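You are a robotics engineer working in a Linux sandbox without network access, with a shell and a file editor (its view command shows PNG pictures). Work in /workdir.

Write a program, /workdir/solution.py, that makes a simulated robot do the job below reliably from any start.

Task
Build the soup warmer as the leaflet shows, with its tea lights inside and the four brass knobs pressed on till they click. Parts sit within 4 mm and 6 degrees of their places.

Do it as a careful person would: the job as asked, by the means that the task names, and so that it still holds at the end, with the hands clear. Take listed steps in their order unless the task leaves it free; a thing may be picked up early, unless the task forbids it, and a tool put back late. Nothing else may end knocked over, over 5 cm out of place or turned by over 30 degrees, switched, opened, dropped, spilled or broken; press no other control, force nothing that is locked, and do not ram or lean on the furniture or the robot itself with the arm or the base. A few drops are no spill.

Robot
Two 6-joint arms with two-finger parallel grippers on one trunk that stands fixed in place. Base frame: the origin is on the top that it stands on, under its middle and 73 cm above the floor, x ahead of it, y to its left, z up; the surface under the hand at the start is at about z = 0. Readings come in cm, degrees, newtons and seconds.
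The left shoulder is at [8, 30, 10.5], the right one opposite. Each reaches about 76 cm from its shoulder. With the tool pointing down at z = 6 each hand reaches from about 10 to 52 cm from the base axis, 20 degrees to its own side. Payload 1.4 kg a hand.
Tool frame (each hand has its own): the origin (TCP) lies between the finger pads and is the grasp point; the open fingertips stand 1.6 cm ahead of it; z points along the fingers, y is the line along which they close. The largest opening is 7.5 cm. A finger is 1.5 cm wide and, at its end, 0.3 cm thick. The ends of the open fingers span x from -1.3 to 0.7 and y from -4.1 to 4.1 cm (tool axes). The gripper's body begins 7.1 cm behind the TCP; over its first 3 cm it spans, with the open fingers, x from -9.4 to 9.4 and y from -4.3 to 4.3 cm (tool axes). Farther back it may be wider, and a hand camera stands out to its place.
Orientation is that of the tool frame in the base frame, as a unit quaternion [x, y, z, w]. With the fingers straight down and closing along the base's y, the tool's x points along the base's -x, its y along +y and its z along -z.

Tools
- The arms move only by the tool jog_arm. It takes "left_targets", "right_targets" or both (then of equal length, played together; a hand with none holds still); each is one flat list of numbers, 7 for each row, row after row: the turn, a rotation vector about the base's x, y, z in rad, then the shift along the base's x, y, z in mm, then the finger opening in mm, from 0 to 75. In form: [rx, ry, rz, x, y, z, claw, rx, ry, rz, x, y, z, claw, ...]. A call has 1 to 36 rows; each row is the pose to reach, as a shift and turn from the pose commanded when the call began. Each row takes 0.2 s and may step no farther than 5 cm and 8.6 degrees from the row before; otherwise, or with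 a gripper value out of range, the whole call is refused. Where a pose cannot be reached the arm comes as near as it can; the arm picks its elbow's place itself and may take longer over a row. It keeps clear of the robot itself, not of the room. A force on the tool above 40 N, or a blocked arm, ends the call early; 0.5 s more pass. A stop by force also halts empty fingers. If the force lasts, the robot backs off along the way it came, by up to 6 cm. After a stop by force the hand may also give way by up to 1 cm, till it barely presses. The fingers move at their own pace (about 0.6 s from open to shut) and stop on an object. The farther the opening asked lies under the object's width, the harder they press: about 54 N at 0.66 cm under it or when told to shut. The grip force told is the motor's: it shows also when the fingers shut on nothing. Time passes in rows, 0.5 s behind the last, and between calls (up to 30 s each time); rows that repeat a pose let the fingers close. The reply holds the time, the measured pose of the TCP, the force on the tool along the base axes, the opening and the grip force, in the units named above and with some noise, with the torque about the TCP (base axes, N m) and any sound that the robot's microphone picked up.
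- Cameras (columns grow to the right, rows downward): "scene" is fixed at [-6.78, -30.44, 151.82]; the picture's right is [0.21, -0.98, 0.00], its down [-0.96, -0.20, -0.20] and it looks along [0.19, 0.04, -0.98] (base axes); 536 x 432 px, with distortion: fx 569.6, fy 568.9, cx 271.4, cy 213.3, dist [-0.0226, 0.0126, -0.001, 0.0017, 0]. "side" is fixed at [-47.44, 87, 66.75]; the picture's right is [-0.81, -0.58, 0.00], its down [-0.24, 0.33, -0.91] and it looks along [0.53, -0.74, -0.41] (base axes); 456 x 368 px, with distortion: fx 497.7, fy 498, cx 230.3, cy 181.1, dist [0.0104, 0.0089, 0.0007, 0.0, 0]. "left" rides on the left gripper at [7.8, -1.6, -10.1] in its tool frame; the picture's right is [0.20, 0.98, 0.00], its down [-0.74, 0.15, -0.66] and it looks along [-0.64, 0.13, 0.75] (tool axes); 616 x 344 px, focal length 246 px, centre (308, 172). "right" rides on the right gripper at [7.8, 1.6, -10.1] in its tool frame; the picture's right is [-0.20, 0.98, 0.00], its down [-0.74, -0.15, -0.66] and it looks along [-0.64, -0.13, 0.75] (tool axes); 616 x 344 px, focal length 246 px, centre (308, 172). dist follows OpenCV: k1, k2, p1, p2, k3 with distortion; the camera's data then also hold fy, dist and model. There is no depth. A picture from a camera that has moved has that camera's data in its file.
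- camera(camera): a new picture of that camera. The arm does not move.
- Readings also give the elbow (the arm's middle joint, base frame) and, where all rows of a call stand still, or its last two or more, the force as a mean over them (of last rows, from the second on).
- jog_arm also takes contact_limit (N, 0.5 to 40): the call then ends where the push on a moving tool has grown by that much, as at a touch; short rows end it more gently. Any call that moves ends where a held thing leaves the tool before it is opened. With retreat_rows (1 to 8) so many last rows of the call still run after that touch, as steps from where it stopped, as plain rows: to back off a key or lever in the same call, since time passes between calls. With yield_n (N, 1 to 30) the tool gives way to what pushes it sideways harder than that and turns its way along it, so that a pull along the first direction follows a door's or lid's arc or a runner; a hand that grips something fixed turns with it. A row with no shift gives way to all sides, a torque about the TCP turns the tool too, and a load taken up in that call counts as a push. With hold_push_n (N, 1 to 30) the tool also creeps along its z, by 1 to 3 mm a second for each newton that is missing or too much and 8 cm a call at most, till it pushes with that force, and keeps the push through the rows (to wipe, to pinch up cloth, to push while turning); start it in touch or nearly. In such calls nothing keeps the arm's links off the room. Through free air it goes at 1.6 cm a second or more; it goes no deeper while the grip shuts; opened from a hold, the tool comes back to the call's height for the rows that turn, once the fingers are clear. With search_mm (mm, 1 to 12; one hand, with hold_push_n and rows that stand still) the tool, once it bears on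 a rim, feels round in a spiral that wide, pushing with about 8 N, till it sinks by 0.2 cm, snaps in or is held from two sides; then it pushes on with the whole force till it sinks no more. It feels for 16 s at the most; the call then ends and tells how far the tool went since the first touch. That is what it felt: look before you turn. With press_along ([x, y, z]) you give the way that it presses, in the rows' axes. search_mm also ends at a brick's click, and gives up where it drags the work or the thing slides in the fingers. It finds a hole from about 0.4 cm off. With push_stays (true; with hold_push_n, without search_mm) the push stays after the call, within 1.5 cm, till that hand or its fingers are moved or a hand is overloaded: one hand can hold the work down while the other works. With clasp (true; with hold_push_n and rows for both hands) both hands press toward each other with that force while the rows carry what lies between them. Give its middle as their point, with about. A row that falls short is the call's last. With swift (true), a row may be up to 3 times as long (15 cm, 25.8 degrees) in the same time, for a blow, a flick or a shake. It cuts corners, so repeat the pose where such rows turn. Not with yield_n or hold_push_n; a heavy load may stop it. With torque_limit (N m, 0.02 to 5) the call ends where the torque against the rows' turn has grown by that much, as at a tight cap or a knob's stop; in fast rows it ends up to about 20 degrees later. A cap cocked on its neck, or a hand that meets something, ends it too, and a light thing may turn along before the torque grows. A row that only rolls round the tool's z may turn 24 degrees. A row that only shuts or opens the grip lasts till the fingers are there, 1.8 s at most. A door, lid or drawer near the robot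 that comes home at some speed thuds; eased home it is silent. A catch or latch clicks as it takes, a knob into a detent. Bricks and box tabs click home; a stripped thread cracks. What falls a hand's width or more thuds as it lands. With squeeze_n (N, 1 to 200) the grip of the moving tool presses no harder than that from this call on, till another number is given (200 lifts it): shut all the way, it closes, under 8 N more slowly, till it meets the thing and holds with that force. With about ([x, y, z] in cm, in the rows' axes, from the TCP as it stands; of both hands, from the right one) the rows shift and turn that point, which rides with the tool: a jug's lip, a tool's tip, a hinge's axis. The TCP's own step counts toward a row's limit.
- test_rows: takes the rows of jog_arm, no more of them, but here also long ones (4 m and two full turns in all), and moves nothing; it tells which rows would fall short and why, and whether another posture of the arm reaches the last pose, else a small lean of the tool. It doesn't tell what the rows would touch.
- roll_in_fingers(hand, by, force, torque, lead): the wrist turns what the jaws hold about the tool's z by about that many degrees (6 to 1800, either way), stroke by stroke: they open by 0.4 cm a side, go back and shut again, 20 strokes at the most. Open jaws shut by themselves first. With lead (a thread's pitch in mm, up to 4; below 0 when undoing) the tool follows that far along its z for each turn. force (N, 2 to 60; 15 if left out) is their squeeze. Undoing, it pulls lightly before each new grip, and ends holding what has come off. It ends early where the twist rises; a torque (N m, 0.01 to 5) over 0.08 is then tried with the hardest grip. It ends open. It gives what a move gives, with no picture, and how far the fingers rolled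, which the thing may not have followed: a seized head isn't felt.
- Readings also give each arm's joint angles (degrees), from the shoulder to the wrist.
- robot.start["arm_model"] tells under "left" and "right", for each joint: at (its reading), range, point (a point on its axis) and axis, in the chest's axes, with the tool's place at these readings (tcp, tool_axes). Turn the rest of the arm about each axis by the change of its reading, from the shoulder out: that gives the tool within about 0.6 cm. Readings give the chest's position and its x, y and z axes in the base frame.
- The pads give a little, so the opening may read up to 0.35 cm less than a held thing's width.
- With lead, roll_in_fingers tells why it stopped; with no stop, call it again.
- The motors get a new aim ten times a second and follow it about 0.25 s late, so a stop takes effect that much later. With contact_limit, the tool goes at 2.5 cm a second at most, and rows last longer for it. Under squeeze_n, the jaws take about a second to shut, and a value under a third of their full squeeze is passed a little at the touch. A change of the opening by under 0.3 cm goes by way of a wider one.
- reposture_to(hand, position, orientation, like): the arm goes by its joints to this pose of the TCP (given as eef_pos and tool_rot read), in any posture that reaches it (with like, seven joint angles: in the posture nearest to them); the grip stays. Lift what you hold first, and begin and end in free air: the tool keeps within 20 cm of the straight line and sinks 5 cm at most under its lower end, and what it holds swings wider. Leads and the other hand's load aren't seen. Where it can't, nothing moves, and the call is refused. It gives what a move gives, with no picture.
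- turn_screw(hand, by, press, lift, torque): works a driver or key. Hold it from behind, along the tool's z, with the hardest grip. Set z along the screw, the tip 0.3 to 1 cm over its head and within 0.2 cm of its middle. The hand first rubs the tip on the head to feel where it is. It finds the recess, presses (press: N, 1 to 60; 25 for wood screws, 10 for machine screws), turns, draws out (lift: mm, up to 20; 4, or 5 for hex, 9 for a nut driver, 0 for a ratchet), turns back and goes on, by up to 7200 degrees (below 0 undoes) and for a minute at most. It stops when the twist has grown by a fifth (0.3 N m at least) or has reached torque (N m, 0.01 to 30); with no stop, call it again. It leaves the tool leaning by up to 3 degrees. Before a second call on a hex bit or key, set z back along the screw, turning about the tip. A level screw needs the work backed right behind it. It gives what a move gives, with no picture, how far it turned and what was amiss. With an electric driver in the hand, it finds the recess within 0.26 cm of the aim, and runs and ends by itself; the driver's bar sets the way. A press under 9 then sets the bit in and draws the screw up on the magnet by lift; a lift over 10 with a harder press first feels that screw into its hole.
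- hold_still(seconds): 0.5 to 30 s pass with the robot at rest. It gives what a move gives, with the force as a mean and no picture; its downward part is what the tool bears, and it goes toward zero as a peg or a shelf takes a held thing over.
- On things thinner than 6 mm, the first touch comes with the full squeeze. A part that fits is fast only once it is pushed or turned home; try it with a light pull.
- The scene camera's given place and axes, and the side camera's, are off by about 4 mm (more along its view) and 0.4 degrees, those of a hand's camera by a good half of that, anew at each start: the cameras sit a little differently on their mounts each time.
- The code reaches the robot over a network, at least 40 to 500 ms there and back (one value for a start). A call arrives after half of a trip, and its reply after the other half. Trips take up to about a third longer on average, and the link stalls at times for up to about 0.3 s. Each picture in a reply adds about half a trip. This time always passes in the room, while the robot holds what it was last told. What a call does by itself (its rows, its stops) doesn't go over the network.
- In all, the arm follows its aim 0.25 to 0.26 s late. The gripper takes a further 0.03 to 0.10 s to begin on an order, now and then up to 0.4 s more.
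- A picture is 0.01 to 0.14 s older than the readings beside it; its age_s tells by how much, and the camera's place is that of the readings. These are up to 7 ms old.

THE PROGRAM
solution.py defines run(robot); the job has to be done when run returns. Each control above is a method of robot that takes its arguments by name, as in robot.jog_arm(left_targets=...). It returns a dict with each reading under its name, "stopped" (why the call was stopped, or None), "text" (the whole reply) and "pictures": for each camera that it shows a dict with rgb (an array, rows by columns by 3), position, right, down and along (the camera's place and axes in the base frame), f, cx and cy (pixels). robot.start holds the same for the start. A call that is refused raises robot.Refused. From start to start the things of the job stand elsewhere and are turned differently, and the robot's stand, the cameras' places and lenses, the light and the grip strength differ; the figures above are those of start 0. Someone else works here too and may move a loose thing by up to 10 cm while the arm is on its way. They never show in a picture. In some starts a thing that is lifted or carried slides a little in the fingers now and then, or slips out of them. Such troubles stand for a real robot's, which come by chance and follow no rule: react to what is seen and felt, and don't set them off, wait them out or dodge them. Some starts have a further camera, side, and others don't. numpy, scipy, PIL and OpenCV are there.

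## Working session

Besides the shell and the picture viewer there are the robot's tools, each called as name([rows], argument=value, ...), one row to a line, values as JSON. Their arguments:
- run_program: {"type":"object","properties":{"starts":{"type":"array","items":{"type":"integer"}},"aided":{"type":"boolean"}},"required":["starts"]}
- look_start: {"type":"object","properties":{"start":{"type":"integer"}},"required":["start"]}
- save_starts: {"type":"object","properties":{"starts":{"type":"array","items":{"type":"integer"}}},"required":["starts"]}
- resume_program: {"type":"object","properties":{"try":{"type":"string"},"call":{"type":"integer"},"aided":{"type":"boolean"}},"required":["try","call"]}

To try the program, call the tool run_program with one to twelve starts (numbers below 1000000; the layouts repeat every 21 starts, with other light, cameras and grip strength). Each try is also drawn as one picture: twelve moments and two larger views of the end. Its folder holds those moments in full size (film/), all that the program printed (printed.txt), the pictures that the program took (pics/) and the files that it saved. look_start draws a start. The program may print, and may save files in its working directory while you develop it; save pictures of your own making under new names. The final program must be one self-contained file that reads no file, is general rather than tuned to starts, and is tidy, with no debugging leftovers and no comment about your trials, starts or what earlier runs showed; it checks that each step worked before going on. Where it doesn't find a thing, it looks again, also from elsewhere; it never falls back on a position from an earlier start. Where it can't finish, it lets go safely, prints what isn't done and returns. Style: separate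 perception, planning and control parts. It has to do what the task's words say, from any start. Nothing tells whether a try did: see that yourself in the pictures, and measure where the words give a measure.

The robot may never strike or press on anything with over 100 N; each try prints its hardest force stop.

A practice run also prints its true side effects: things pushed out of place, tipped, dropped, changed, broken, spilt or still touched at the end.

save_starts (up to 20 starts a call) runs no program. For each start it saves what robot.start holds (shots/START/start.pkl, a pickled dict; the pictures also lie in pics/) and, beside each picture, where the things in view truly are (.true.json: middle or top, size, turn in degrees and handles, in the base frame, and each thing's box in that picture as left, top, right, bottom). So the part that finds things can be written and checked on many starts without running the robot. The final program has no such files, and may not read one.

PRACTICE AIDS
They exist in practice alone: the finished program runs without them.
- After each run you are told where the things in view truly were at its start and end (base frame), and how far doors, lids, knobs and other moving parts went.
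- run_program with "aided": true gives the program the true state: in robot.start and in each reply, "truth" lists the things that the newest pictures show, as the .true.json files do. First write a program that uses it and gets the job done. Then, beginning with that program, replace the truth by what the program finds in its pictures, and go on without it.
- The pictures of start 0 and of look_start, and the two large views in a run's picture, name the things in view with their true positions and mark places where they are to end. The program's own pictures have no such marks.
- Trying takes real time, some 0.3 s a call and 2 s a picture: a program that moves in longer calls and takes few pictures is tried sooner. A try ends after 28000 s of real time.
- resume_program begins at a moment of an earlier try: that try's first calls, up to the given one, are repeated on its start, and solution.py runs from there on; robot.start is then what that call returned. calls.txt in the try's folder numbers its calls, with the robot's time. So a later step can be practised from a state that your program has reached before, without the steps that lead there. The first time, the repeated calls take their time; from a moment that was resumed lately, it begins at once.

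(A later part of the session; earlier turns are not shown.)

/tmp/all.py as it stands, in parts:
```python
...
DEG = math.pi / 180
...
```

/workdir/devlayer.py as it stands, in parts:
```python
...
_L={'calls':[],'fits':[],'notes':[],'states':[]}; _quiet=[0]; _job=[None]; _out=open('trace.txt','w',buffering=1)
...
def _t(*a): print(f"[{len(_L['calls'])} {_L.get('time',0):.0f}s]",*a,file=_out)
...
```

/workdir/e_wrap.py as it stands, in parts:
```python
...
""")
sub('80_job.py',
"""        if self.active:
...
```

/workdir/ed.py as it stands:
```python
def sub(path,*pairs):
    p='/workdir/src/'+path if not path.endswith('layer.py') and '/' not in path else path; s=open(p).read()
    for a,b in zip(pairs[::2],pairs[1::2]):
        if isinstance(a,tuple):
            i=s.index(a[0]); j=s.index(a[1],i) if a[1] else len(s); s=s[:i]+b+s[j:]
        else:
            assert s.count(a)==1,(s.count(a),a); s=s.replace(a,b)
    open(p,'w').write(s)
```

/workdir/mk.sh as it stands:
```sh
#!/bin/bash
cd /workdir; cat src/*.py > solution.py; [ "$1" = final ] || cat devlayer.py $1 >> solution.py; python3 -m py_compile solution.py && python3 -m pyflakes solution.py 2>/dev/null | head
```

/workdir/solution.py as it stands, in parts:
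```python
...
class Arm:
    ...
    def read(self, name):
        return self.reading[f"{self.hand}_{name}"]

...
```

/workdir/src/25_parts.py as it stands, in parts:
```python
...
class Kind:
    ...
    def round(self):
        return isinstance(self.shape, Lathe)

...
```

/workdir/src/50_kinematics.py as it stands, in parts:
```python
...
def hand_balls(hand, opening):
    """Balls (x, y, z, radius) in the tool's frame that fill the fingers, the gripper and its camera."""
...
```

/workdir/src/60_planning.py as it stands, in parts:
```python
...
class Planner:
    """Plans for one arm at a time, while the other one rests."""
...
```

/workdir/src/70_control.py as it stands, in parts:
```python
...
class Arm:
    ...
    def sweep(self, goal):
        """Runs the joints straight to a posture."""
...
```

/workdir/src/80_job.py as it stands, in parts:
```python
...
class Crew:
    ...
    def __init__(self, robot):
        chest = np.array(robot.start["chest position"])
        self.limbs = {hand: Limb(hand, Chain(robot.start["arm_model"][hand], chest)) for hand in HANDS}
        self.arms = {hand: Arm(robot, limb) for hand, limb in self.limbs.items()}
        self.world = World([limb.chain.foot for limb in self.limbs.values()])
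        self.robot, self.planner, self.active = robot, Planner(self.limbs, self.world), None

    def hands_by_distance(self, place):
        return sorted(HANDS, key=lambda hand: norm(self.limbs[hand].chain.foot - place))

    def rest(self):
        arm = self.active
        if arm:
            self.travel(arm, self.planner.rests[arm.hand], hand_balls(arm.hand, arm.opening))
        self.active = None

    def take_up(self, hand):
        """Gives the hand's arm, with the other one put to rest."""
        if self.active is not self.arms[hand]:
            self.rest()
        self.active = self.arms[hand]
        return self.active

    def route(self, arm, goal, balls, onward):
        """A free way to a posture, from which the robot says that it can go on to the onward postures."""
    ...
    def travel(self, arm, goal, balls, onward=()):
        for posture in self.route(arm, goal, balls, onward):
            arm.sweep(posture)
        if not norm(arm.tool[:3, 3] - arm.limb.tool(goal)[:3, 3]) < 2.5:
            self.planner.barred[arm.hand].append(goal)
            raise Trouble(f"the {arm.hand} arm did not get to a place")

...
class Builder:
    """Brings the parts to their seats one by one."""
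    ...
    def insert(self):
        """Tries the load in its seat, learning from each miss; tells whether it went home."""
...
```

```bash
cd /workdir; python3 - <<'E'
from ed import sub
sub('80_job.py',
'''        self.robot, self.planner, self.active = robot, Planner(self.limbs, self.world), None
''','''        self.robot, self.planner, self.active = robot, Planner(self.limbs, self.world), None
        self.ways_back = []   # the working arm's routes since it last rested, each one reversed
''',
'''    def rest(self):
        arm = self.active
        if arm:
            self.travel(arm, self.planner.rests[arm.hand], hand_balls(arm.hand, arm.opening))
        self.active = None
''','''    def rest(self):
        """Puts the working arm to rest. Hemmed in, it tries barred postures anew, then backs out the way it came."""
        arm, hemmed_in = self.active, False
        while self.active:
            try:
                self.travel(arm, self.planner.rests[arm.hand], hand_balls(arm.hand, arm.opening))
                self.active, self.ways_back = None, []
            except NoWay:
                if hemmed_in and not self.ways_back:
                    raise
                for posture in self.ways_back.pop() if hemmed_in else ():
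                    arm.sweep(posture)
                self.planner.barred[arm.hand], hemmed_in = [], True
''',
'''        for posture in self.route(arm, goal, balls, onward):
            arm.sweep(posture)
''','''        route, way_back = self.route(arm, goal, balls, onward), [arm.joints]
        self.ways_back.append(way_back)
        for posture in route:
            arm.sweep(posture)
            way_back.insert(0, posture)
''')
E
awk 'length>120{print FILENAME":"FNR}' src/*.py
cat > hook_cap.py <<'E'
_t00=time.process_time(); _adv=Builder.advance
def _adv2(s,k):
    if time.process_time()-_t00>400: raise RuntimeError('cpu cap')
    return _adv(s,k)
Builder.advance=_adv2
_pa=Planner.path
def _pa2(s,hand,start,goal,balls):
    r=_pa(s,hand,start,goal,balls)
    if r is None: _t('   . nopath',hand,(start/DEG).round(),(goal/DEG).round(),s.leeway,len(s.barred[hand])); _L.setdefault('nopath',[]).append((len(_L['calls']),hand,start,goal,balls,list(s.barred[hand]),s.leeway))
    return r
Planner.path=_pa2
E
./mk.sh hook_cap.py
```

```text
(no output)
```

run_program(starts=[154,175,196], aided=true)

```text
start 154: the program ran to its end; ended at 1197 s after 848 calls; force stops 0; side effects: none; picture: runs/038_start154/film.png
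truly, at the start (base frame, cm): warmer base middle [28.6, -13.9, 4.8], turned -82.0 degrees; candle cup middle [31.4, 35.8, 0.9], turned -33.0 degrees; tea light middle [15.0, -11.3, 0.9], turned -33.0 degrees; candle cup middle [5.1, -9.6, 0.9], turned -91.0 degrees; tea light middle [22.9, 30.5, 1.4], turned -19.0 degrees; candle cup middle [16.2, 5.0, 1.8], turned -120.0 degrees; tea light middle [4.4, 14.2, 0.9], turned 91.0 degrees; long flower tile middle [39.2, -45.5, 3.7], turned -90.0 degrees; long flower tile middle [33.8, -45.5, 3.7], turned -90.0 degrees; short flower tile middle [28.0, -38.7, 3.7], turned -90.0 degrees; short flower tile middle [28.0, -52.3, 3.7], turned -90.0 degrees; warmer grate middle [34.0, 15.5, 2.4], turned -90.0 degrees; brass corner knob middle [26.9, -66.9, 0.9], turned 173.0 degrees; brass corner knob middle [13.0, -22.5, 0.9], turned -56.0 degrees; brass corner knob middle [34.2, -26.5, 1.1], turned -175.0 degrees; brass corner knob middle [13.2, -60.6, 0.9], turned 179.0 degrees
truly, at the end (base frame, cm): warmer base middle [28.6, -13.9, 4.8], turned -82.0 degrees; candle cup middle [29.5, -19.7, 2.7], turned 156.0 degrees; tea light middle [28.5, -13.8, 3.1], turned -40.0 degrees; candle cup middle [27.7, -8.0, 2.7], turned -53.0 degrees; tea light middle [29.5, -19.6, 3.1], turned 159.0 degrees; candle cup middle [28.5, -13.8, 2.7], turned -157.0 degrees; tea light middle [27.7, -8.0, 3.1], turned 100.0 degrees; long flower tile middle [34.0, -13.2, 4.6], turned 98.0 degrees; long flower tile middle [23.1, -14.7, 4.6], turned 98.0 degrees; short flower tile middle [30.1, -23.8, 4.6], turned 8.0 degrees; short flower tile middle [27.1, -4.1, 4.6], turned 8.0 degrees; warmer grate middle [28.6, -13.9, 8.1], turned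 -82.0 degrees; brass corner knob middle [21.7, -4.8, 9.4], turned -74.0 degrees; brass corner knob middle [32.6, -3.2, 9.4], turned -49.0 degrees; brass corner knob middle [24.6, -24.6, 9.4], turned -160.0 degrees; brass corner knob middle [35.5, -23.0, 9.4], turned -68.0 degrees
seated 15 calls 848 time 1196.7 cpu 123 |

start 175: the program ran to its end; ended at 1185 s after 815 calls; force stops 0; side effects: none; picture: runs/038_start175/film.png
truly, at the start (base frame, cm): warmer base middle [28.6, -13.9, 4.8], turned -82.0 degrees; candle cup middle [31.4, 35.8, 0.9], turned -33.0 degrees; tea light middle [15.0, -11.3, 0.9], turned -33.0 degrees; candle cup middle [5.1, -9.6, 0.9], turned -91.0 degrees; tea light middle [22.9, 30.5, 1.4], turned -19.0 degrees; candle cup middle [16.2, 5.0, 1.8], turned -120.0 degrees; tea light middle [4.4, 14.2, 0.9], turned 91.0 degrees; long flower tile middle [39.2, -45.5, 3.7], turned -90.0 degrees; long flower tile middle [33.8, -45.5, 3.7], turned -90.0 degrees; short flower tile middle [28.0, -38.7, 3.7], turned -90.0 degrees; short flower tile middle [28.0, -52.3, 3.7], turned -90.0 degrees; warmer grate middle [34.0, 15.5, 2.4], turned -90.0 degrees; brass corner knob middle [26.9, -66.9, 0.9], turned 173.0 degrees; brass corner knob middle [13.0, -22.5, 0.9], turned -56.0 degrees; brass corner knob middle [34.2, -26.5, 1.1], turned -175.0 degrees; brass corner knob middle [13.2, -60.6, 0.9], turned 179.0 degrees
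truly, at the end (base frame, cm): warmer base middle [28.6, -13.9, 4.8], turned -82.0 degrees; candle cup middle [27.8, -7.8, 2.7], turned -99.0 degrees; tea light middle [28.7, -14.0, 3.1], turned -40.0 degrees; candle cup middle [28.7, -13.9, 2.7], turned -53.0 degrees; tea light middle [29.5, -20.0, 3.1], turned 139.0 degrees; candle cup middle [29.5, -19.9, 2.7], turned -158.0 degrees; tea light middle [27.8, -7.7, 3.1], turned 100.0 degrees; long flower tile middle [34.1, -13.0, 4.6], turned 98.0 degrees; long flower tile middle [23.2, -14.6, 4.6], turned 98.0 degrees; short flower tile middle [30.1, -23.7, 4.6], turned 8.0 degrees; short flower tile middle [27.2, -3.9, 4.6], turned 8.0 degrees; warmer grate middle [28.7, -13.9, 8.1], turned -82.0 degrees; brass corner knob middle [21.7, -4.8, 9.4], turned -74.0 degrees; brass corner knob middle [32.6, -3.2, 9.4], turned -31.0 degrees; brass corner knob middle [24.6, -24.6, 9.4], turned -159.0 degrees; brass corner knob middle [35.5, -23.0, 9.4], turned -68.0 degrees
seated 15 calls 815 time 1184.8 cpu 117 |

start 196: the program ran to its end; ended at 1135 s after 876 calls; force stops 0; side effects: none; picture: runs/038_start196/film.png
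truly, at the start (base frame, cm): warmer base middle [28.6, -13.9, 4.8], turned -82.0 degrees; candle cup middle [31.4, 35.8, 0.9], turned -33.0 degrees; tea light middle [15.0, -11.3, 0.9], turned -33.0 degrees; candle cup middle [5.1, -9.6, 0.9], turned -91.0 degrees; tea light middle [22.9, 30.5, 1.4], turned -19.0 degrees; candle cup middle [16.2, 5.0, 1.8], turned -120.0 degrees; tea light middle [4.4, 14.2, 0.9], turned 91.0 degrees; long flower tile middle [39.2, -45.5, 3.7], turned -90.0 degrees; long flower tile middle [33.8, -45.5, 3.7], turned -90.0 degrees; short flower tile middle [28.0, -38.7, 3.7], turned -90.0 degrees; short flower tile middle [28.0, -52.3, 3.7], turned -90.0 degrees; warmer grate middle [34.0, 15.5, 2.4], turned -90.0 degrees; brass corner knob middle [26.9, -66.9, 0.9], turned 173.0 degrees; brass corner knob middle [13.0, -22.5, 0.9], turned -56.0 degrees; brass corner knob middle [34.2, -26.5, 1.1], turned -175.0 degrees; brass corner knob middle [13.2, -60.6, 0.9], turned 179.0 degrees
truly, at the end (base frame, cm): warmer base middle [28.6, -13.9, 4.8], turned -82.0 degrees; candle cup middle [29.4, -19.7, 2.7], turned 141.0 degrees; tea light middle [28.6, -13.8, 3.1], turned -40.0 degrees; candle cup middle [27.7, -8.0, 2.7], turned -52.0 degrees; tea light middle [29.3, -19.7, 3.1], turned 149.0 degrees; candle cup middle [28.5, -13.9, 2.7], turned -157.0 degrees; tea light middle [27.9, -8.0, 3.1], turned 99.0 degrees; long flower tile middle [34.1, -13.0, 4.6], turned 98.0 degrees; long flower tile middle [23.2, -14.6, 4.6], turned 98.0 degrees; short flower tile middle [30.1, -23.8, 4.6], turned 8.0 degrees; short flower tile middle [27.3, -3.9, 4.6], turned 8.0 degrees; warmer grate middle [28.6, -13.8, 8.1], turned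 -82.0 degrees; brass corner knob middle [21.7, -4.8, 9.4], turned -75.0 degrees; brass corner knob middle [32.6, -3.2, 9.4], turned -48.0 degrees; brass corner knob middle [24.6, -24.6, 9.4], turned -157.0 degrees; brass corner knob middle [35.5, -23.0, 9.4], turned -68.0 degrees
seated 15 calls 876 time 1134.6 cpu 125 | 243 the left arm did not get to a place
```

```bash
cd /workdir && ./mk.sh final && wc -l solution.py && awk 'length>120{print FILENAME":"FNR}' solution.py; grep -nE "\bnote\(|open\(|pickle|truth" solution.py; python3 -c "import ast;ast.parse(open('solution.py').read());print('ok')"; grep -c nopath runs/038_*/trace.txt; diff old/solution_037.py solution.py
```

```text
2317 solution.py
ok
runs/038_start154/trace.txt:0
runs/038_start175/trace.txt:0
runs/038_start196/trace.txt:0
1757a1758
>         self.ways_back = []   # the working arm's routes since it last rested, each one reversed
1763,1766c1764,1775
<         arm = self.active
<         if arm:
<             self.travel(arm, self.planner.rests[arm.hand], hand_balls(arm.hand, arm.opening))
<         self.active = None
---
>         """Puts the working arm to rest. Hemmed in, it tries barred postures anew, then backs out the way it came."""
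>         arm, hemmed_in = self.active, False
>         while self.active:
>             try:
>                 self.travel(arm, self.planner.rests[arm.hand], hand_balls(arm.hand, arm.opening))
>                 self.active, self.ways_back = None, []
>             except NoWay:
>                 if hemmed_in and not self.ways_back:
>                     raise
>                 for posture in self.ways_back.pop() if hemmed_in else ():
>                     arm.sweep(posture)
>                 self.planner.barred[arm.hand], hemmed_in = [], True
1788c1797,1799
<         for posture in self.route(arm, goal, balls, onward):
---
>         route, way_back = self.route(arm, goal, balls, onward), [arm.joints]
>         self.ways_back.append(way_back)
>         for posture in route:
1789a1801
>             way_back.insert(0, posture)
```

run_program(starts=[159,160,161,162,163,164,165,166,167,217,168,169])

```text
start 159: the program ran to its end; ended at 1135 s after 782 calls; force stops 0; side effects: none; picture: runs/039_start159/film.png
truly, at the start (base frame, cm): warmer base middle [35.1, 17.7, 4.8], turned -93.0 degrees; candle cup middle [29.2, 71.6, 0.9], turned 152.0 degrees; tea light middle [25.1, 40.2, 1.8], turned -64.0 degrees; candle cup middle [13.6, 52.7, 0.9], turned 43.0 degrees; tea light middle [11.9, 43.9, 0.9], turned -104.0 degrees; candle cup middle [17.0, 28.8, 0.9], turned -106.0 degrees; tea light middle [12.2, 14.3, 0.9], turned 134.0 degrees; long flower tile middle [43.9, -10.4, 3.7], turned -89.0 degrees; long flower tile middle [38.5, -10.5, 3.7], turned -89.0 degrees; short flower tile middle [32.6, -3.8, 3.7], turned -89.0 degrees; short flower tile middle [32.8, -17.4, 3.7], turned -89.0 degrees; warmer grate middle [39.0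, 50.5, 2.4], turned -90.0 degrees; brass corner knob middle [8.8, -7.0, 0.9], turned 47.0 degrees; brass corner knob middle [13.5, 2.8, 0.9], turned -44.0 degrees; brass corner knob middle [28.5, -14.8, 1.8], turned 29.0 degrees; brass corner knob middle [14.3, -6.8, 0.9], turned 78.0 degrees
truly, at the end (base frame, cm): warmer base middle [35.1, 17.7, 4.8], turned -93.0 degrees; candle cup middle [35.5, 23.8, 2.7], turned 103.0 degrees; tea light middle [35.1, 17.6, 3.1], turned -111.0 degrees; candle cup middle [34.7, 11.8, 2.7], turned -65.0 degrees; tea light middle [34.7, 11.9, 3.1], turned 117.0 degrees; candle cup middle [35.1, 17.6, 2.7], turned 133.0 degrees; tea light middle [35.5, 23.9, 3.1], turned 146.0 degrees; long flower tile middle [29.6, 18.1, 4.6], turned -93.0 degrees; long flower tile middle [40.6, 17.4, 4.6], turned -93.0 degrees; short flower tile middle [35.6, 27.6, 4.6], turned -3.0 degrees; short flower tile middle [34.4, 7.7, 4.6], turned 177.0 degrees; warmer grate middle [35.1, 17.7, 8.1], turned -94.0 degrees; brass corner knob middle [29.0, 8.0, 9.4], turned 88.0 degrees; brass corner knob middle [30.2, 28.0, 9.4], turned 12.0 degrees; brass corner knob middle [40.0, 7.4, 9.4], turned 55.0 degrees; brass corner knob middle [41.2, 27.3, 9.4], turned -149.0 degrees

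start 160: the program ran to its end; ended at 1095 s after 817 calls; force stops 0; side effects: none; picture: runs/039_start160/film.png
truly, at the start (base frame, cm): warmer base middle [35.6, -20.9, 4.8], turned -100.0 degrees; candle cup middle [20.5, -16.0, 0.9], turned -147.0 degrees; tea light middle [21.6, 25.0, 1.6], turned -61.0 degrees; candle cup middle [28.2, 10.5, 1.8], turned -90.0 degrees; tea light middle [9.0, 1.3, 0.9], turned 161.0 degrees; candle cup middle [25.7, -2.9, 1.8], turned 141.0 degrees; tea light middle [9.6, 11.4, 0.9], turned -154.0 degrees; long flower tile middle [44.2, -50.5, 3.7], turned -90.0 degrees; long flower tile middle [38.8, -50.5, 3.7], turned -90.0 degrees; short flower tile middle [33.0, -43.7, 3.7], turned -90.0 degrees; short flower tile middle [33.0, -57.3, 3.7], turned -90.0 degrees; warmer grate middle [39.0, 10.5, 2.4], turned -90.0 degrees; brass corner knob middle [25.8, -63.0, 1.8], turned -20.0 degrees; brass corner knob middle [32.2, -65.6, 1.3], turned 23.0 degrees; brass corner knob middle [58.3, -47.6, 0.9], turned 37.0 degrees; brass corner knob middle [20.9, -62.7, 1.8], turned -5.0 degrees
truly, at the end (base frame, cm): warmer base middle [35.6, -20.9, 4.8], turned -100.0 degrees; candle cup middle [35.5, -20.8, 2.7], turned -174.0 degrees; tea light middle [36.5, -15.1, 3.1], turned 98.0 degrees; candle cup middle [34.4, -26.8, 2.7], turned -113.0 degrees; tea light middle [34.5, -26.9, 3.1], turned 139.0 degrees; candle cup middle [36.6, -15.1, 2.7], turned 69.0 degrees; tea light middle [35.5, -20.8, 3.1], turned 136.0 degrees; long flower tile middle [41.1, -21.9, 4.6], turned 80.0 degrees; long flower tile middle [30.2, -19.9, 4.6], turned 80.0 degrees; short flower tile middle [33.8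, -30.8, 4.6], turned -10.0 degrees; short flower tile middle [37.4, -11.0, 4.6], turned -10.0 degrees; warmer grate middle [35.6, -20.9, 8.1], turned -101.0 degrees; brass corner knob middle [39.2, -31.7, 9.4], turned 44.0 degrees; brass corner knob middle [42.7, -12.1, 9.4], turned 117.0 degrees; brass corner knob middle [31.9, -10.1, 9.4], turned 71.0 degrees; brass corner knob middle [28.4, -29.8, 9.4], turned 59.0 degrees

start 161: the program ran to its end; ended at 1276 s after 973 calls; force stops 0; side effects: none; picture: runs/039_start161/film.png
truly, at the start (base frame, cm): warmer base middle [36.1, 22.7, 4.8], turned -92.0 degrees; candle cup middle [27.3, 64.8, 1.7], turned -84.0 degrees; tea light middle [21.5, 63.0, 1.8], turned -90.0 degrees; candle cup middle [28.2, 50.5, 1.8], turned -90.0 degrees; tea light middle [7.1, 48.7, 0.9], turned -43.0 degrees; candle cup middle [24.0, 41.2, 1.8], turned -7.0 degrees; tea light middle [17.0, 24.0, 0.9], turned -82.0 degrees; long flower tile middle [42.9, -9.4, 3.7], turned -92.0 degrees; long flower tile middle [37.5, -9.2, 3.7], turned -92.0 degrees; short flower tile middle [31.9, -2.3, 3.7], turned -92.0 degrees; short flower tile middle [31.5, -15.9, 3.7], turned -92.0 degrees; warmer grate middle [39.0, 50.5, 2.4], turned -90.0 degrees; brass corner knob middle [35.4, 4.2, 1.8], turned 75.0 degrees; brass corner knob middle [22.3, 12.8, 0.9], turned -130.0 degrees; brass corner knob middle [29.6, -24.9, 1.1], turned 1.0 degrees; brass corner knob middle [22.2, -31.1, 0.9], turned -123.0 degrees
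truly, at the end (base frame, cm): warmer base middle [36.1, 22.7, 4.8], turned -92.0 degrees; candle cup middle [36.1, 22.8, 2.7], turned -158.0 degrees; tea light middle [36.0, 16.7, 3.1], turned 179.0 degrees; candle cup middle [36.3, 28.8, 2.7], turned -95.0 degrees; tea light middle [36.0, 22.8, 3.1], turned -163.0 degrees; candle cup middle [35.9, 16.6, 2.7], turned -74.0 degrees; tea light middle [36.4, 28.7, 3.1], turned -73.0 degrees; long flower tile middle [41.6, 22.6, 4.6], turned -92.0 degrees; long flower tile middle [30.6, 22.9, 4.6], turned -92.0 degrees; short flower tile middle [35.8, 12.8, 4.6], turned -2.0 degrees; short flower tile middle [36.3, 32.8, 4.6], turned -2.0 degrees; warmer grate middle [36.0, 22.7, 8.1], turned -92.0 degrees; brass corner knob middle [30.3, 12.9, 9.4], turned 74.0 degrees; brass corner knob middle [30.9, 32.9, 9.4], turned -57.0 degrees; brass corner knob middle [41.3, 12.6, 9.4], turned 118.0 degrees; brass corner knob middle [41.9, 32.6, 9.4], turned 27.0 degrees

start 162: the program ran to its end; ended at 1349 s after 868 calls; force stops 0; side effects: none; picture: runs/039_start162/film.png
truly, at the start (base frame, cm): warmer base middle [31.7, 7.9, 4.8], turned -87.0 degrees; candle cup middle [19.1, 44.8, 1.8], turned -163.0 degrees; tea light middle [23.5, 56.5, 0.9], turned 5.0 degrees; candle cup middle [44.1, 19.5, 0.9], turned -82.0 degrees; tea light middle [19.3, 15.9, 0.9], turned -29.0 degrees; candle cup middle [19.4, 26.0, 1.8], turned -100.0 degrees; tea light middle [19.0, 0.7, 0.9], turned 177.0 degrees; long flower tile middle [44.2, -20.5, 3.7], turned -90.0 degrees; long flower tile middle [38.8, -20.5, 3.7], turned -90.0 degrees; short flower tile middle [33.0, -13.7, 3.7], turned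 -90.0 degrees; short flower tile middle [33.0, -27.3, 3.7], turned -90.0 degrees; warmer grate middle [37.6, 38.8, 2.4], turned -89.0 degrees; brass corner knob middle [11.7, -10.7, 0.9], turned 59.0 degrees; brass corner knob middle [51.6, -18.0, 0.9], turned 114.0 degrees; brass corner knob middle [17.9, -19.1, 1.3], turned -15.0 degrees; brass corner knob middle [45.2, -5.4, 1.3], turned 59.0 degrees
truly, at the end (base frame, cm): warmer base middle [31.7, 7.9, 4.8], turned -87.0 degrees; candle cup middle [31.7, 8.0, 2.7], turned 94.0 degrees; tea light middle [31.4, 14.0, 3.1], turned -87.0 degrees; candle cup middle [31.5, 13.8, 2.7], turned -117.0 degrees; tea light middle [32.1, 1.9, 3.1], turned 34.0 degrees; candle cup middle [32.1, 2.0, 2.7], turned -158.0 degrees; tea light middle [31.5, 8.1, 3.1], turned -135.0 degrees; long flower tile middle [37.3, 8.3, 4.6], turned -87.0 degrees; long flower tile middle [26.2, 7.8, 4.6], turned -87.0 degrees; short flower tile middle [31.3, 17.9, 4.6], turned 2.0 degrees; short flower tile middle [32.2, -2.1, 4.6], turned -177.0 degrees; warmer grate middle [31.7, 7.9, 8.1], turned -87.0 degrees; brass corner knob middle [26.7, -2.3, 9.4], turned 2.0 degrees; brass corner knob middle [37.7, -1.8, 9.4], turned 162.0 degrees; brass corner knob middle [25.8, 17.7, 9.4], turned 168.0 degrees; brass corner knob middle [36.8, 18.2, 9.4], turned 57.0 degrees

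start 163: the program ran to its end; ended at 814 s after 680 calls; force stops 0; side effects: none; picture: runs/039_start163/film.png
truly, at the start (base frame, cm): warmer base middle [26.7, 19.9, 4.8], turned -73.0 degrees; candle cup middle [25.4, 53.7, 1.8], turned 93.0 degrees; tea light middle [27.7, 42.5, 1.8], turned -130.0 degrees; candle cup middle [4.3, 46.1, 0.9], turned -108.0 degrees; tea light middle [31.7, 66.1, 1.3], turned 112.0 degrees; candle cup middle [5.9, 63.4, 0.9], turned 93.0 degrees; tea light middle [21.1, 36.8, 1.8], turned 83.0 degrees; long flower tile middle [43.0, -10.5, 3.7], turned -89.0 degrees; long flower tile middle [37.6, -10.6, 3.7], turned -89.0 degrees; short flower tile middle [31.7, -3.9, 3.7], turned -89.0 degrees; short flower tile middle [32.0, -17.5, 3.7], turned -89.0 degrees; warmer grate middle [39.0, 50.5, 2.4], turned -90.0 degrees; brass corner knob middle [11.6, 16.8, 0.9], turned -91.0 degrees; brass corner knob middle [45.0, 21.2, 0.9], turned 56.0 degrees; brass corner knob middle [9.3, 5.8, 0.9], turned -26.0 degrees; brass corner knob middle [28.3, -9.5, 1.8], turned 95.0 degrees
truly, at the end (base frame, cm): warmer base middle [26.7, 19.9, 4.8], turned -73.0 degrees; candle cup middle [26.6, 19.9, 2.7], turned 21.0 degrees; tea light middle [26.6, 20.1, 3.1], turned -173.0 degrees; candle cup middle [24.9, 25.7, 2.7], turned 89.0 degrees; tea light middle [28.6, 14.2, 3.1], turned -14.0 degrees; candle cup middle [28.5, 14.2, 2.7], turned -24.0 degrees; tea light middle [24.8, 25.8, 3.1], turned -5.0 degrees; long flower tile middle [21.5, 18.3, 4.6], turned -73.0 degrees; long flower tile middle [32.0, 21.6, 4.6], turned -73.0 degrees; short flower tile middle [23.9, 29.5, 4.6], turned 17.0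 degrees; short flower tile middle [29.8, 10.3, 4.6], turned -163.0 degrees; warmer grate middle [26.6, 19.9, 8.1], turned -73.0 degrees; brass corner knob middle [35.0, 11.9, 9.4], turned -89.0 degrees; brass corner knob middle [24.4, 8.7, 9.4], turned -2.0 degrees; brass corner knob middle [29.0, 31.0, 9.4], turned 37.0 degrees; brass corner knob middle [18.5, 27.8, 9.4], turned -173.0 degrees

start 164: the program ran to its end; ended at 1090 s after 842 calls; force stops 0; side effects: none; picture: runs/039_start164/film.png
truly, at the start (base frame, cm): warmer base middle [36.4, -8.7, 4.8], turned -101.0 degrees; candle cup middle [25.8, 41.8, 0.9], turned -50.0 degrees; tea light middle [14.1, 22.2, 0.9], turned 72.0 degrees; candle cup middle [22.1, 10.1, 1.8], turned -169.0 degrees; tea light middle [37.5, 41.1, 0.9], turned -89.0 degrees; candle cup middle [12.1, -2.6, 0.9], turned 18.0 degrees; tea light middle [13.4, 7.4, 0.9], turned -51.0 degrees; long flower tile middle [44.2, -40.5, 3.7], turned -90.0 degrees; long flower tile middle [38.8, -40.5, 3.7], turned -90.0 degrees; short flower tile middle [33.0, -33.7, 3.7], turned -90.0 degrees; short flower tile middle [33.0, -47.3, 3.7], turned -90.0 degrees; warmer grate middle [39.0, 20.5, 2.4], turned -90.0 degrees; brass corner knob middle [59.9, -40.2, 0.9], turned -87.0 degrees; brass corner knob middle [29.2, -38.0, 1.8], turned 110.0 degrees; brass corner knob middle [13.6, -43.0, 0.9], turned -10.0 degrees; brass corner knob middle [38.5, -22.6, 0.9], turned 120.0 degrees
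truly, at the end (base frame, cm): warmer base middle [36.4, -8.7, 4.8], turned -101.0 degrees; candle cup middle [37.4, -2.7, 2.7], turned -136.0 degrees; tea light middle [36.3, -8.8, 3.1], turned 16.0 degrees; candle cup middle [36.3, -8.7, 2.7], turned 149.0 degrees; tea light middle [37.4, -2.6, 3.1], turned -145.0 degrees; candle cup middle [35.1, -14.5, 2.7], turned -24.0 degrees; tea light middle [35.1, -14.4, 3.1], turned -79.0 degrees; long flower tile middle [31.0, -7.6, 4.6], turned 79.0 degrees; long flower tile middle [41.8, -9.7, 4.6], turned 79.0 degrees; short flower tile middle [34.4, -18.5, 4.6], turned -11.0 degrees; short flower tile middle [38.3, 1.2, 4.6], turned -11.0 degrees; warmer grate middle [36.3, -8.6, 8.1], turned -101.0 degrees; brass corner knob middle [32.9, 2.2, 9.4], turned -10.0 degrees; brass corner knob middle [29.0, -17.4, 9.4], turned 159.0 degrees; brass corner knob middle [39.8, -19.5, 9.4], turned 99.0 degrees; brass corner knob middle [43.7, 0.1, 9.4], turned -93.0 degrees

start 165: the program ran to its end; ended at 1209 s after 790 calls; force stops 0; side effects: none; picture: runs/039_start165/film.png
truly, at the start (base frame, cm): warmer base middle [30.0, 13.7, 4.8], turned 174.0 degrees; candle cup middle [39.9, 31.4, 0.9], turned 16.0 degrees; tea light middle [23.4, 54.6, 1.8], turned -116.0 degrees; candle cup middle [5.5, 52.6, 0.9], turned 84.0 degrees; tea light middle [20.8, 44.2, 1.8], turned -176.0 degrees; candle cup middle [15.3, 33.1, 0.9], turned 154.0 degrees; tea light middle [14.5, 44.9, 0.9], turned 46.0 degrees; long flower tile middle [44.2, -10.5, 3.7], turned -90.0 degrees; long flower tile middle [38.8, -10.5, 3.7], turned -90.0 degrees; short flower tile middle [33.0, -3.7, 3.7],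 turned -90.0 degrees; short flower tile middle [33.0, -17.3, 3.7], turned -90.0 degrees; warmer grate middle [39.0, 50.5, 2.4], turned -90.0 degrees; brass corner knob middle [8.9, 3.1, 0.9], turned -68.0 degrees; brass corner knob middle [20.6, 26.5, 0.9], turned 126.0 degrees; brass corner knob middle [20.5, -21.9, 1.8], turned 60.0 degrees; brass corner knob middle [26.5, -7.2, 1.8], turned 102.0 degrees
truly, at the end (base frame, cm): warmer base middle [30.0, 13.7, 4.8], turned 174.0 degrees; candle cup middle [24.0, 14.4, 2.7], turned -17.0 degrees; tea light middle [29.7, 13.8, 3.1], turned 148.0 degrees; candle cup middle [29.8, 13.7, 2.7], turned -41.0 degrees; tea light middle [24.2, 14.4, 3.1], turned 107.0 degrees; candle cup middle [36.0, 13.1, 2.7], turned 138.0 degrees; tea light middle [35.8, 13.1, 3.1], turned -111.0 degrees; long flower tile middle [29.4, 8.2, 4.6], turned 174.0 degrees; long flower tile middle [30.5, 19.2, 4.6], turned -6.0 degrees; short flower tile middle [39.9, 12.6, 4.6], turned -96.0 degrees; short flower tile middle [20.0, 14.7, 4.6], turned -96.0 degrees; warmer grate middle [29.9, 13.8, 8.1], turned 174.0 degrees; brass corner knob middle [19.4, 9.3, 9.4], turned -45.0 degrees; brass corner knob middle [40.5, 18.2, 9.4], turned 45.0 degrees; brass corner knob middle [39.3, 7.2, 9.4], turned 115.0 degrees; brass corner knob middle [20.6, 20.2, 9.4], turned 141.0 degrees

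start 166: the program ran to its end; ended at 1065 s after 818 calls; force stops 0; side effects: none; picture: runs/039_start166/film.png
truly, at the start (base frame, cm): warmer base middle [35.7, 1.3, 4.8], turned 74.0 degrees; candle cup middle [34.0, 49.7, 0.9], turned 39.0 degrees; tea light middle [13.1, 46.3, 0.9], turned -155.0 degrees; candle cup middle [17.9, -2.8, 0.9], turned -106.0 degrees; tea light middle [11.6, 13.6, 0.9], turned -163.0 degrees; candle cup middle [20.4, 5.7, 0.9], turned 50.0 degrees; tea light middle [21.5, 17.9, 1.8], turned -93.0 degrees; long flower tile middle [43.0, -29.9, 3.7], turned -92.0 degrees; long flower tile middle [37.6, -29.8, 3.7], turned -92.0 degrees; short flower tile middle [32.0, -22.8, 3.7], turned -92.0 degrees; short flower tile middle [31.6, -36.4, 3.7], turned -92.0 degrees; warmer grate middle [39.0, 30.5, 2.4], turned -90.0 degrees; brass corner knob middle [22.8, -32.4, 1.8], turned -56.0 degrees; brass corner knob middle [15.8, -8.9, 0.9], turned -44.0 degrees; brass corner knob middle [5.9, -45.4, 0.9], turned -89.0 degrees; brass corner knob middle [27.3, -36.0, 1.8], turned -128.0 degrees
truly, at the end (base frame, cm): warmer base middle [35.7, 1.3, 4.8], turned 74.0 degrees; candle cup middle [37.4, 7.1, 2.7], turned -53.0 degrees; tea light middle [35.6, 1.4, 3.1], turned 68.0 degrees; candle cup middle [33.9, -4.5, 2.7], turned -122.0 degrees; tea light middle [34.0, -4.4, 3.1], turned -169.0 degrees; candle cup middle [35.6, 1.3, 2.7], turned 18.0 degrees; tea light middle [37.6, 7.1, 3.1], turned -95.0 degrees; long flower tile middle [30.4, 2.9, 4.6], turned -106.0 degrees; long flower tile middle [40.9, -0.2, 4.6], turned -106.0 degrees; short flower tile middle [38.5, 10.9, 4.6], turned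 164.0 degrees; short flower tile middle [32.9, -8.3, 4.6], turned -16.0 degrees; warmer grate middle [35.7, 1.4, 8.1], turned -106.0 degrees; brass corner knob middle [33.2, 12.4, 9.4], turned 47.0 degrees; brass corner knob middle [38.1, -9.9, 9.4], turned -76.0 degrees; brass corner knob middle [43.8, 9.3, 9.4], turned 149.0 degrees; brass corner knob middle [27.6, -6.8, 9.4], turned -55.0 degrees

start 167: the program ran to its end; ended at 950 s after 750 calls; force stops 0; side effects: none; picture: runs/039_start167/film.png
truly, at the start (base frame, cm): warmer base middle [29.2, -21.2, 4.8], turned 157.0 degrees; candle cup middle [21.3, 29.5, 0.9], turned 162.0 degrees; tea light middle [6.3, 13.5, 0.9], turned -87.0 degrees; candle cup middle [11.5, 1.2, 0.9], turned -141.0 degrees; tea light middle [43.9, -5.8, 0.9], turned -50.0 degrees; candle cup middle [26.0, 0.2, 1.8], turned 5.0 degrees; tea light middle [22.7, 10.8, 1.8], turned 5.0 degrees; long flower tile middle [44.2, -50.5, 3.7], turned -90.0 degrees; long flower tile middle [38.8, -50.5, 3.7], turned -90.0 degrees; short flower tile middle [33.0, -43.7, 3.7], turned -90.0 degrees; short flower tile middle [33.0, -57.3, 3.7], turned -90.0 degrees; warmer grate middle [39.0, 10.5, 2.4], turned -90.0 degrees; brass corner knob middle [4.4, -47.0, 0.9], turned -97.0 degrees; brass corner knob middle [15.7, -32.6, 1.1], turned -148.0 degrees; brass corner knob middle [25.6, -37.3, 1.8], turned -112.0 degrees; brass corner knob middle [12.7, -70.0, 0.9], turned -18.0 degrees
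truly, at the end (base frame, cm): warmer base middle [29.2, -21.2, 4.8], turned 157.0 degrees; candle cup middle [34.6, -23.7, 2.7], turned 6.0 degrees; tea light middle [23.5, -18.9, 3.1], turned -170.0 degrees; candle cup middle [29.2, -21.2, 2.7], turned 163.0 degrees; tea light middle [34.6, -23.8, 3.1], turned -120.0 degrees; candle cup middle [23.6, -18.8, 2.7], turned -49.0 degrees; tea light middle [29.2, -21.3, 3.1], turned -31.0 degrees; long flower tile middle [27.0, -26.3, 4.6], turned -23.0 degrees; long flower tile middle [31.4, -16.2, 4.6], turned -23.0 degrees; short flower tile middle [20.0, -17.2, 4.6], turned 67.0 degrees; short flower tile middle [38.4, -25.2, 4.6], turned 66.0 degrees; warmer grate middle [29.3, -21.2, 8.1], turned -23.0 degrees; brass corner knob middle [40.6, -20.1, 9.4], turned 60.0 degrees; brass corner knob middle [17.8, -22.3, 9.4], turned -147.0 degrees; brass corner knob middle [22.2, -12.2, 9.4], turned -48.0 degrees; brass corner knob middle [36.2, -30.2, 9.4], turned 48.0 degrees

start 217: the program ran to its end; ended at 1389 s after 874 calls; force stops 0; side effects: none; picture: runs/039_start217/film.png
truly, at the start (base frame, cm): warmer base middle [28.6, -13.9, 4.8], turned -82.0 degrees; candle cup middle [31.4, 35.8, 0.9], turned -33.0 degrees; tea light middle [15.0, -11.3, 0.9], turned -33.0 degrees; candle cup middle [5.1, -9.6, 0.9], turned -91.0 degrees; tea light middle [22.9, 30.5, 1.4], turned -19.0 degrees; candle cup middle [16.2, 5.0, 1.8], turned -120.0 degrees; tea light middle [4.4, 14.2, 0.9], turned 91.0 degrees; long flower tile middle [39.2, -45.5, 3.7], turned -90.0 degrees; long flower tile middle [33.8, -45.5, 3.7], turned -90.0 degrees; short flower tile middle [28.0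, -38.7, 3.7], turned -90.0 degrees; short flower tile middle [28.0, -52.3, 3.7], turned -90.0 degrees; warmer grate middle [34.0, 15.5, 2.4], turned -90.0 degrees; brass corner knob middle [26.9, -66.9, 0.9], turned 173.0 degrees; brass corner knob middle [13.0, -22.5, 0.9], turned -56.0 degrees; brass corner knob middle [34.2, -26.5, 1.1], turned -175.0 degrees; brass corner knob middle [13.2, -60.6, 0.9], turned 179.0 degrees
truly, at the end (base frame, cm): warmer base middle [28.6, -13.9, 4.8], turned -82.0 degrees; candle cup middle [29.3, -19.7, 2.7], turned 152.0 degrees; tea light middle [28.5, -13.9, 3.1], turned -40.0 degrees; candle cup middle [27.7, -8.0, 2.7], turned -52.0 degrees; tea light middle [29.3, -19.9, 3.1], turned 141.0 degrees; candle cup middle [28.6, -13.8, 2.7], turned -157.0 degrees; tea light middle [27.7, -8.1, 3.1], turned 99.0 degrees; long flower tile middle [34.1, -13.0, 4.6], turned 98.0 degrees; long flower tile middle [23.2, -14.6, 4.6], turned 98.0 degrees; short flower tile middle [30.0, -23.8, 4.6], turned 8.0 degrees; short flower tile middle [27.3, -3.9, 4.6], turned 8.0 degrees; warmer grate middle [28.6, -13.9, 8.1], turned -82.0 degrees; brass corner knob middle [21.7, -4.8, 9.4], turned -74.0 degrees; brass corner knob middle [32.6, -3.2, 9.4], turned -47.0 degrees; brass corner knob middle [24.6, -24.6, 9.4], turned -177.0 degrees; brass corner knob middle [35.5, -23.0, 9.4], turned -68.0 degrees

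start 168: the program ran to its end; ended at 1112 s after 880 calls; force stops 1, the hardest at 40 N; side effects: none; picture: runs/039_start168/film.png
truly, at the start (base frame, cm): warmer base middle [34.6, -21.0, 4.8], turned 117.0 degrees; candle cup middle [3.2, 11.3, 0.9], turned -143.0 degrees; tea light middle [28.0, 6.2, 1.8], turned -43.0 degrees; candle cup middle [12.4, -2.8, 0.9], turned 93.0 degrees; tea light middle [17.6, -26.6, 0.9], turned -106.0 degrees; candle cup middle [13.0, 4.9, 0.9], turned 152.0 degrees; tea light middle [25.6, 24.0, 1.8], turned 24.0 degrees; long flower tile middle [44.2, -50.5, 3.7], turned -90.0 degrees; long flower tile middle [38.8, -50.5, 3.7], turned -90.0 degrees; short flower tile middle [33.0, -43.7, 3.7], turned -90.0 degrees; short flower tile middle [33.0, -57.3, 3.7], turned -90.0 degrees; warmer grate middle [39.0, 10.5, 2.4], turned -90.0 degrees; brass corner knob middle [20.6, -69.2, 1.1], turned -4.0 degrees; brass corner knob middle [10.0, -41.6, 0.9], turned -99.0 degrees; brass corner knob middle [49.8, -46.5, 0.9], turned 95.0 degrees; brass corner knob middle [29.5, -62.7, 1.8], turned 15.0 degrees
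truly, at the end (base frame, cm): warmer base middle [34.6, -21.0, 4.8], turned 117.0 degrees; candle cup middle [34.8, -21.0, 2.7], turned 68.0 degrees; tea light middle [37.4, -26.3, 3.1], turned -105.0 degrees; candle cup middle [37.4, -26.3, 2.7], turned 30.0 degrees; tea light middle [34.9, -21.1, 3.1], turned -104.0 degrees; candle cup middle [31.9, -15.7, 2.7], turned 134.0 degrees; tea light middle [32.0, -15.7, 3.1], turned -53.0 degrees; long flower tile middle [39.6, -18.6, 4.6], turned -63.0 degrees; long flower tile middle [29.8, -23.5, 4.6], turned -63.0 degrees; short flower tile middle [39.2, -29.9, 4.6], turned 27.0 degrees; short flower tile middle [30.2, -12.1, 4.6], turned 27.0 degrees; warmer grate middle [34.7, -21.0, 8.1], turned -63.0 degrees; brass corner knob middle [35.1, -9.6, 9.4], turned 176.0 degrees; brass corner knob middle [44.1, -27.5, 9.4], turned -118.0 degrees; brass corner knob middle [25.2, -14.6, 9.4], turned 151.0 degrees; brass corner knob middle [34.2, -32.4, 9.4], turned 102.0 degrees

start 169: the program ran to its end; ended at 1770 s after 1117 calls; force stops 0; side effects: none; picture: runs/039_start169/film.png
truly, at the start (base frame, cm): warmer base middle [38.4, 20.1, 4.8], turned -90.0 degrees; candle cup middle [5.6, 59.8, 0.9], turned 49.0 degrees; tea light middle [12.4, 46.4, 0.9], turned 116.0 degrees; candle cup middle [14.5, 24.9, 0.9], turned -168.0 degrees; tea light middle [16.9, 67.9, 0.9], turned -2.0 degrees; candle cup middle [20.7, 49.3, 1.8], turned 124.0 degrees; tea light middle [18.7, 17.2, 0.9], turned 103.0 degrees; long flower tile middle [44.2, -10.5, 3.7], turned -90.0 degrees; long flower tile middle [38.8, -10.5, 3.7], turned -90.0 degrees; short flower tile middle [33.0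, -3.7, 3.7], turned -90.0 degrees; short flower tile middle [33.0, -17.3, 3.7], turned -90.0 degrees; warmer grate middle [39.0, 50.5, 2.4], turned -90.0 degrees; brass corner knob middle [44.1, 6.5, 0.9], turned -151.0 degrees; brass corner knob middle [57.9, -10.9, 0.9], turned -133.0 degrees; brass corner knob middle [7.9, -0.2, 0.9], turned 60.0 degrees; brass corner knob middle [32.2, -25.5, 1.3], turned 128.0 degrees
truly, at the end (base frame, cm): warmer base middle [38.4, 20.1, 4.8], turned -90.0 degrees; candle cup middle [38.4, 26.0, 2.7], turned -13.0 degrees; tea light middle [38.5, 26.0, 3.1], turned -5.0 degrees; candle cup middle [38.4, 20.1, 2.7], turned 145.0 degrees; tea light middle [38.5, 14.2, 3.1], turned -107.0 degrees; candle cup middle [38.4, 14.1, 2.7], turned 34.0 degrees; tea light middle [38.4, 20.0, 3.1], turned 115.0 degrees; long flower tile middle [39.6, -14.2, 2.7], turned -97.0 degrees; long flower tile middle [44.0, 20.0, 4.6], turned -90.0 degrees; short flower tile middle [33.0, -3.7, 3.7], turned -90.0 degrees; short flower tile middle [33.0, -17.3, 3.7], turned -90.0 degrees; warmer grate middle [39.0, 50.5, 2.4], turned -90.0 degrees; brass corner knob middle [44.1, 6.5, 0.9], turned -151.0 degrees; brass corner knob middle [57.9, -10.9, 0.9], turned -133.0 degrees; brass corner knob middle [7.9, -0.2, 0.9], turned 60.0 degrees; brass corner knob middle [32.3, -25.5, 1.3], turned 128.0 degrees
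Not done, because no long tile was found. Still to be fitted: 1 x long tile, 2 x short tile, 1 x grate, 4 x knob.
```

```bash
cd /workdir && ls runs/039_start169 && for d in runs/039_*; do echo "$d: $(cat $d/printed.txt | head -3)"; done; ls runs/039_start169/pics | wc -l; ls runs/039_start169/pics | tail -100 | tr '\n' ' '; head -5 runs/039_start169/calls.txt; ls *.py
```

```text
calls.txt
film
film.png
pics
printed.txt
solution.py
runs/039_start159: 
runs/039_start160: 
runs/039_start161: 
runs/039_start162: 
runs/039_start163: 
runs/039_start164: 
runs/039_start165: 
runs/039_start166: 
runs/039_start167: 
runs/039_start168: 
runs/039_start169: Not done, because no long tile was found. Still to be fitted: 1 x long tile, 2 x short tile, 1 x grate, 4 x knob.
runs/039_start217: 
544
786_right.json 786_right.png 789_right.json 789_right.png 792_scene.json 792_scene.png 795_right.json 795_right.png 798_right.json 798_right.png 804_left.json 804_left.png 810_right.json 810_right.png 813_right.json 813_right.png 816_right.json 816_right.png 823_left.json 823_left.png 829_right.json 829_right.png 834_left.json 834_left.png 837_left.json 837_left.png 842_right.json 842_right.png 848_left.json 848_left.png 851_left.json 851_left.png 854_left.json 854_left.png 861_right.json 861_right.png 867_left.json 867_left.png 870_left.json 870_left.png 873_left.json 873_left.png 876_left.json 876_left.png 879_left.json 879_left.png 885_right.json 885_right.png 888_right.json 888_right.png 891_scene.json 891_scene.png 894_right.json 894_right.png 897_right.json 897_right.png 902_left.json 902_left.png 907_right.json 907_right.png 910_right.json 910_right.png 913_right.json 913_right.png 919_left.json 919_left.png 922_left.json 922_left.png 925_left.json 925_left.png 930_right.json 930_right.png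 937_left.json 937_left.png 940_left.json 940_left.png 944_left.json 944_left.png 950_right.json 950_right.png 953_right.json 953_right.png 957_right.json 957_right.png 963_left.json 963_left.png 969_left.json 969_left.png 975_left.json 975_left.png 983_right.json 983_right.png 986_right.json 986_right.png 989_scene.json 989_scene.png 992_right.json 992_right.png 995_right.json 995_right.png 1 0.1 s camera
2 2.0 s jog_arm
3 3.7 s jog_arm
4 6.0 s jog_arm
5 8.5 s jog_arm
calls.py
chartdata.py
dev.py
devlayer.py
devworld.py
e1.py
e10.py
e11.py
e12.py
e13.py
e14.py
e2.py
e20.py
e3.py
e4.py
e5.py
e6.py
e7.py
e8.py
e9.py
e_wrap.py
ed.py
grid.py
hook_back.py
hook_cap.py
mont.py
show.py
solution.py
t_a1.py
t_asm.py
t_b1.py
t_cache.py
t_cal.py
t_cal3.py
t_col.py
t_cup.py
t_cup2.py
t_drop.py
t_end.py
t_exam.py
t_exam2.py
t_f1.py
t_fing.py
t_fing2.py
t_fric.py
t_fric2.py
t_fric3.py
t_g1.py
t_g2.py
t_h0.py
t_h1.py
t_h2.py
t_h3.py
t_held.py
t_in.py
t_joint.py
t_k2.py
t_kin.py
t_kn.py
t_knob.py
t_knob2.py
t_lay.py
t_leaf.py
t_lift.py
t_miss.py
t_moved.py
t_mv.py
t_mv2.py
t_p1.py
t_pick.py
t_pin.py
t_pin2.py
t_pin3.py
t_pin4.py
t_plan.py
t_plan2.py
t_probe.py
t_prof.py
t_rect.py
t_ref.py
t_ref2.py
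t_ref3.py
t_ref4.py
t_ring.py
t_round.py
t_self.py
t_self2.py
t_self3.py
t_self4.py
t_slip.py
t_spot.py
t_srch.py
t_survey.py
t_sv.py
t_sw2.py
t_sw3.py
t_sw4.py
t_sw5.py
t_sw6.py
t_sw7.py
t_swing.py
t_tile.py
t_tl.py
t_tool.py
t_trap.py
t_true.py
t_v.py
t_where.py
t_why.py
t_why2.py
t_wind.py
t_wr.py
t_x.py
t_x2.py
t_x3.py
t_x4.py
t_x5.py
t_x6.py
t_x7.py
t_y1.py
t_y2.py
t_y3.py
t_y4.py
t_z1.py
t_z2.py
t_z3.py
t_z4.py
t_z5.py
t_z6.py
tab.py
```

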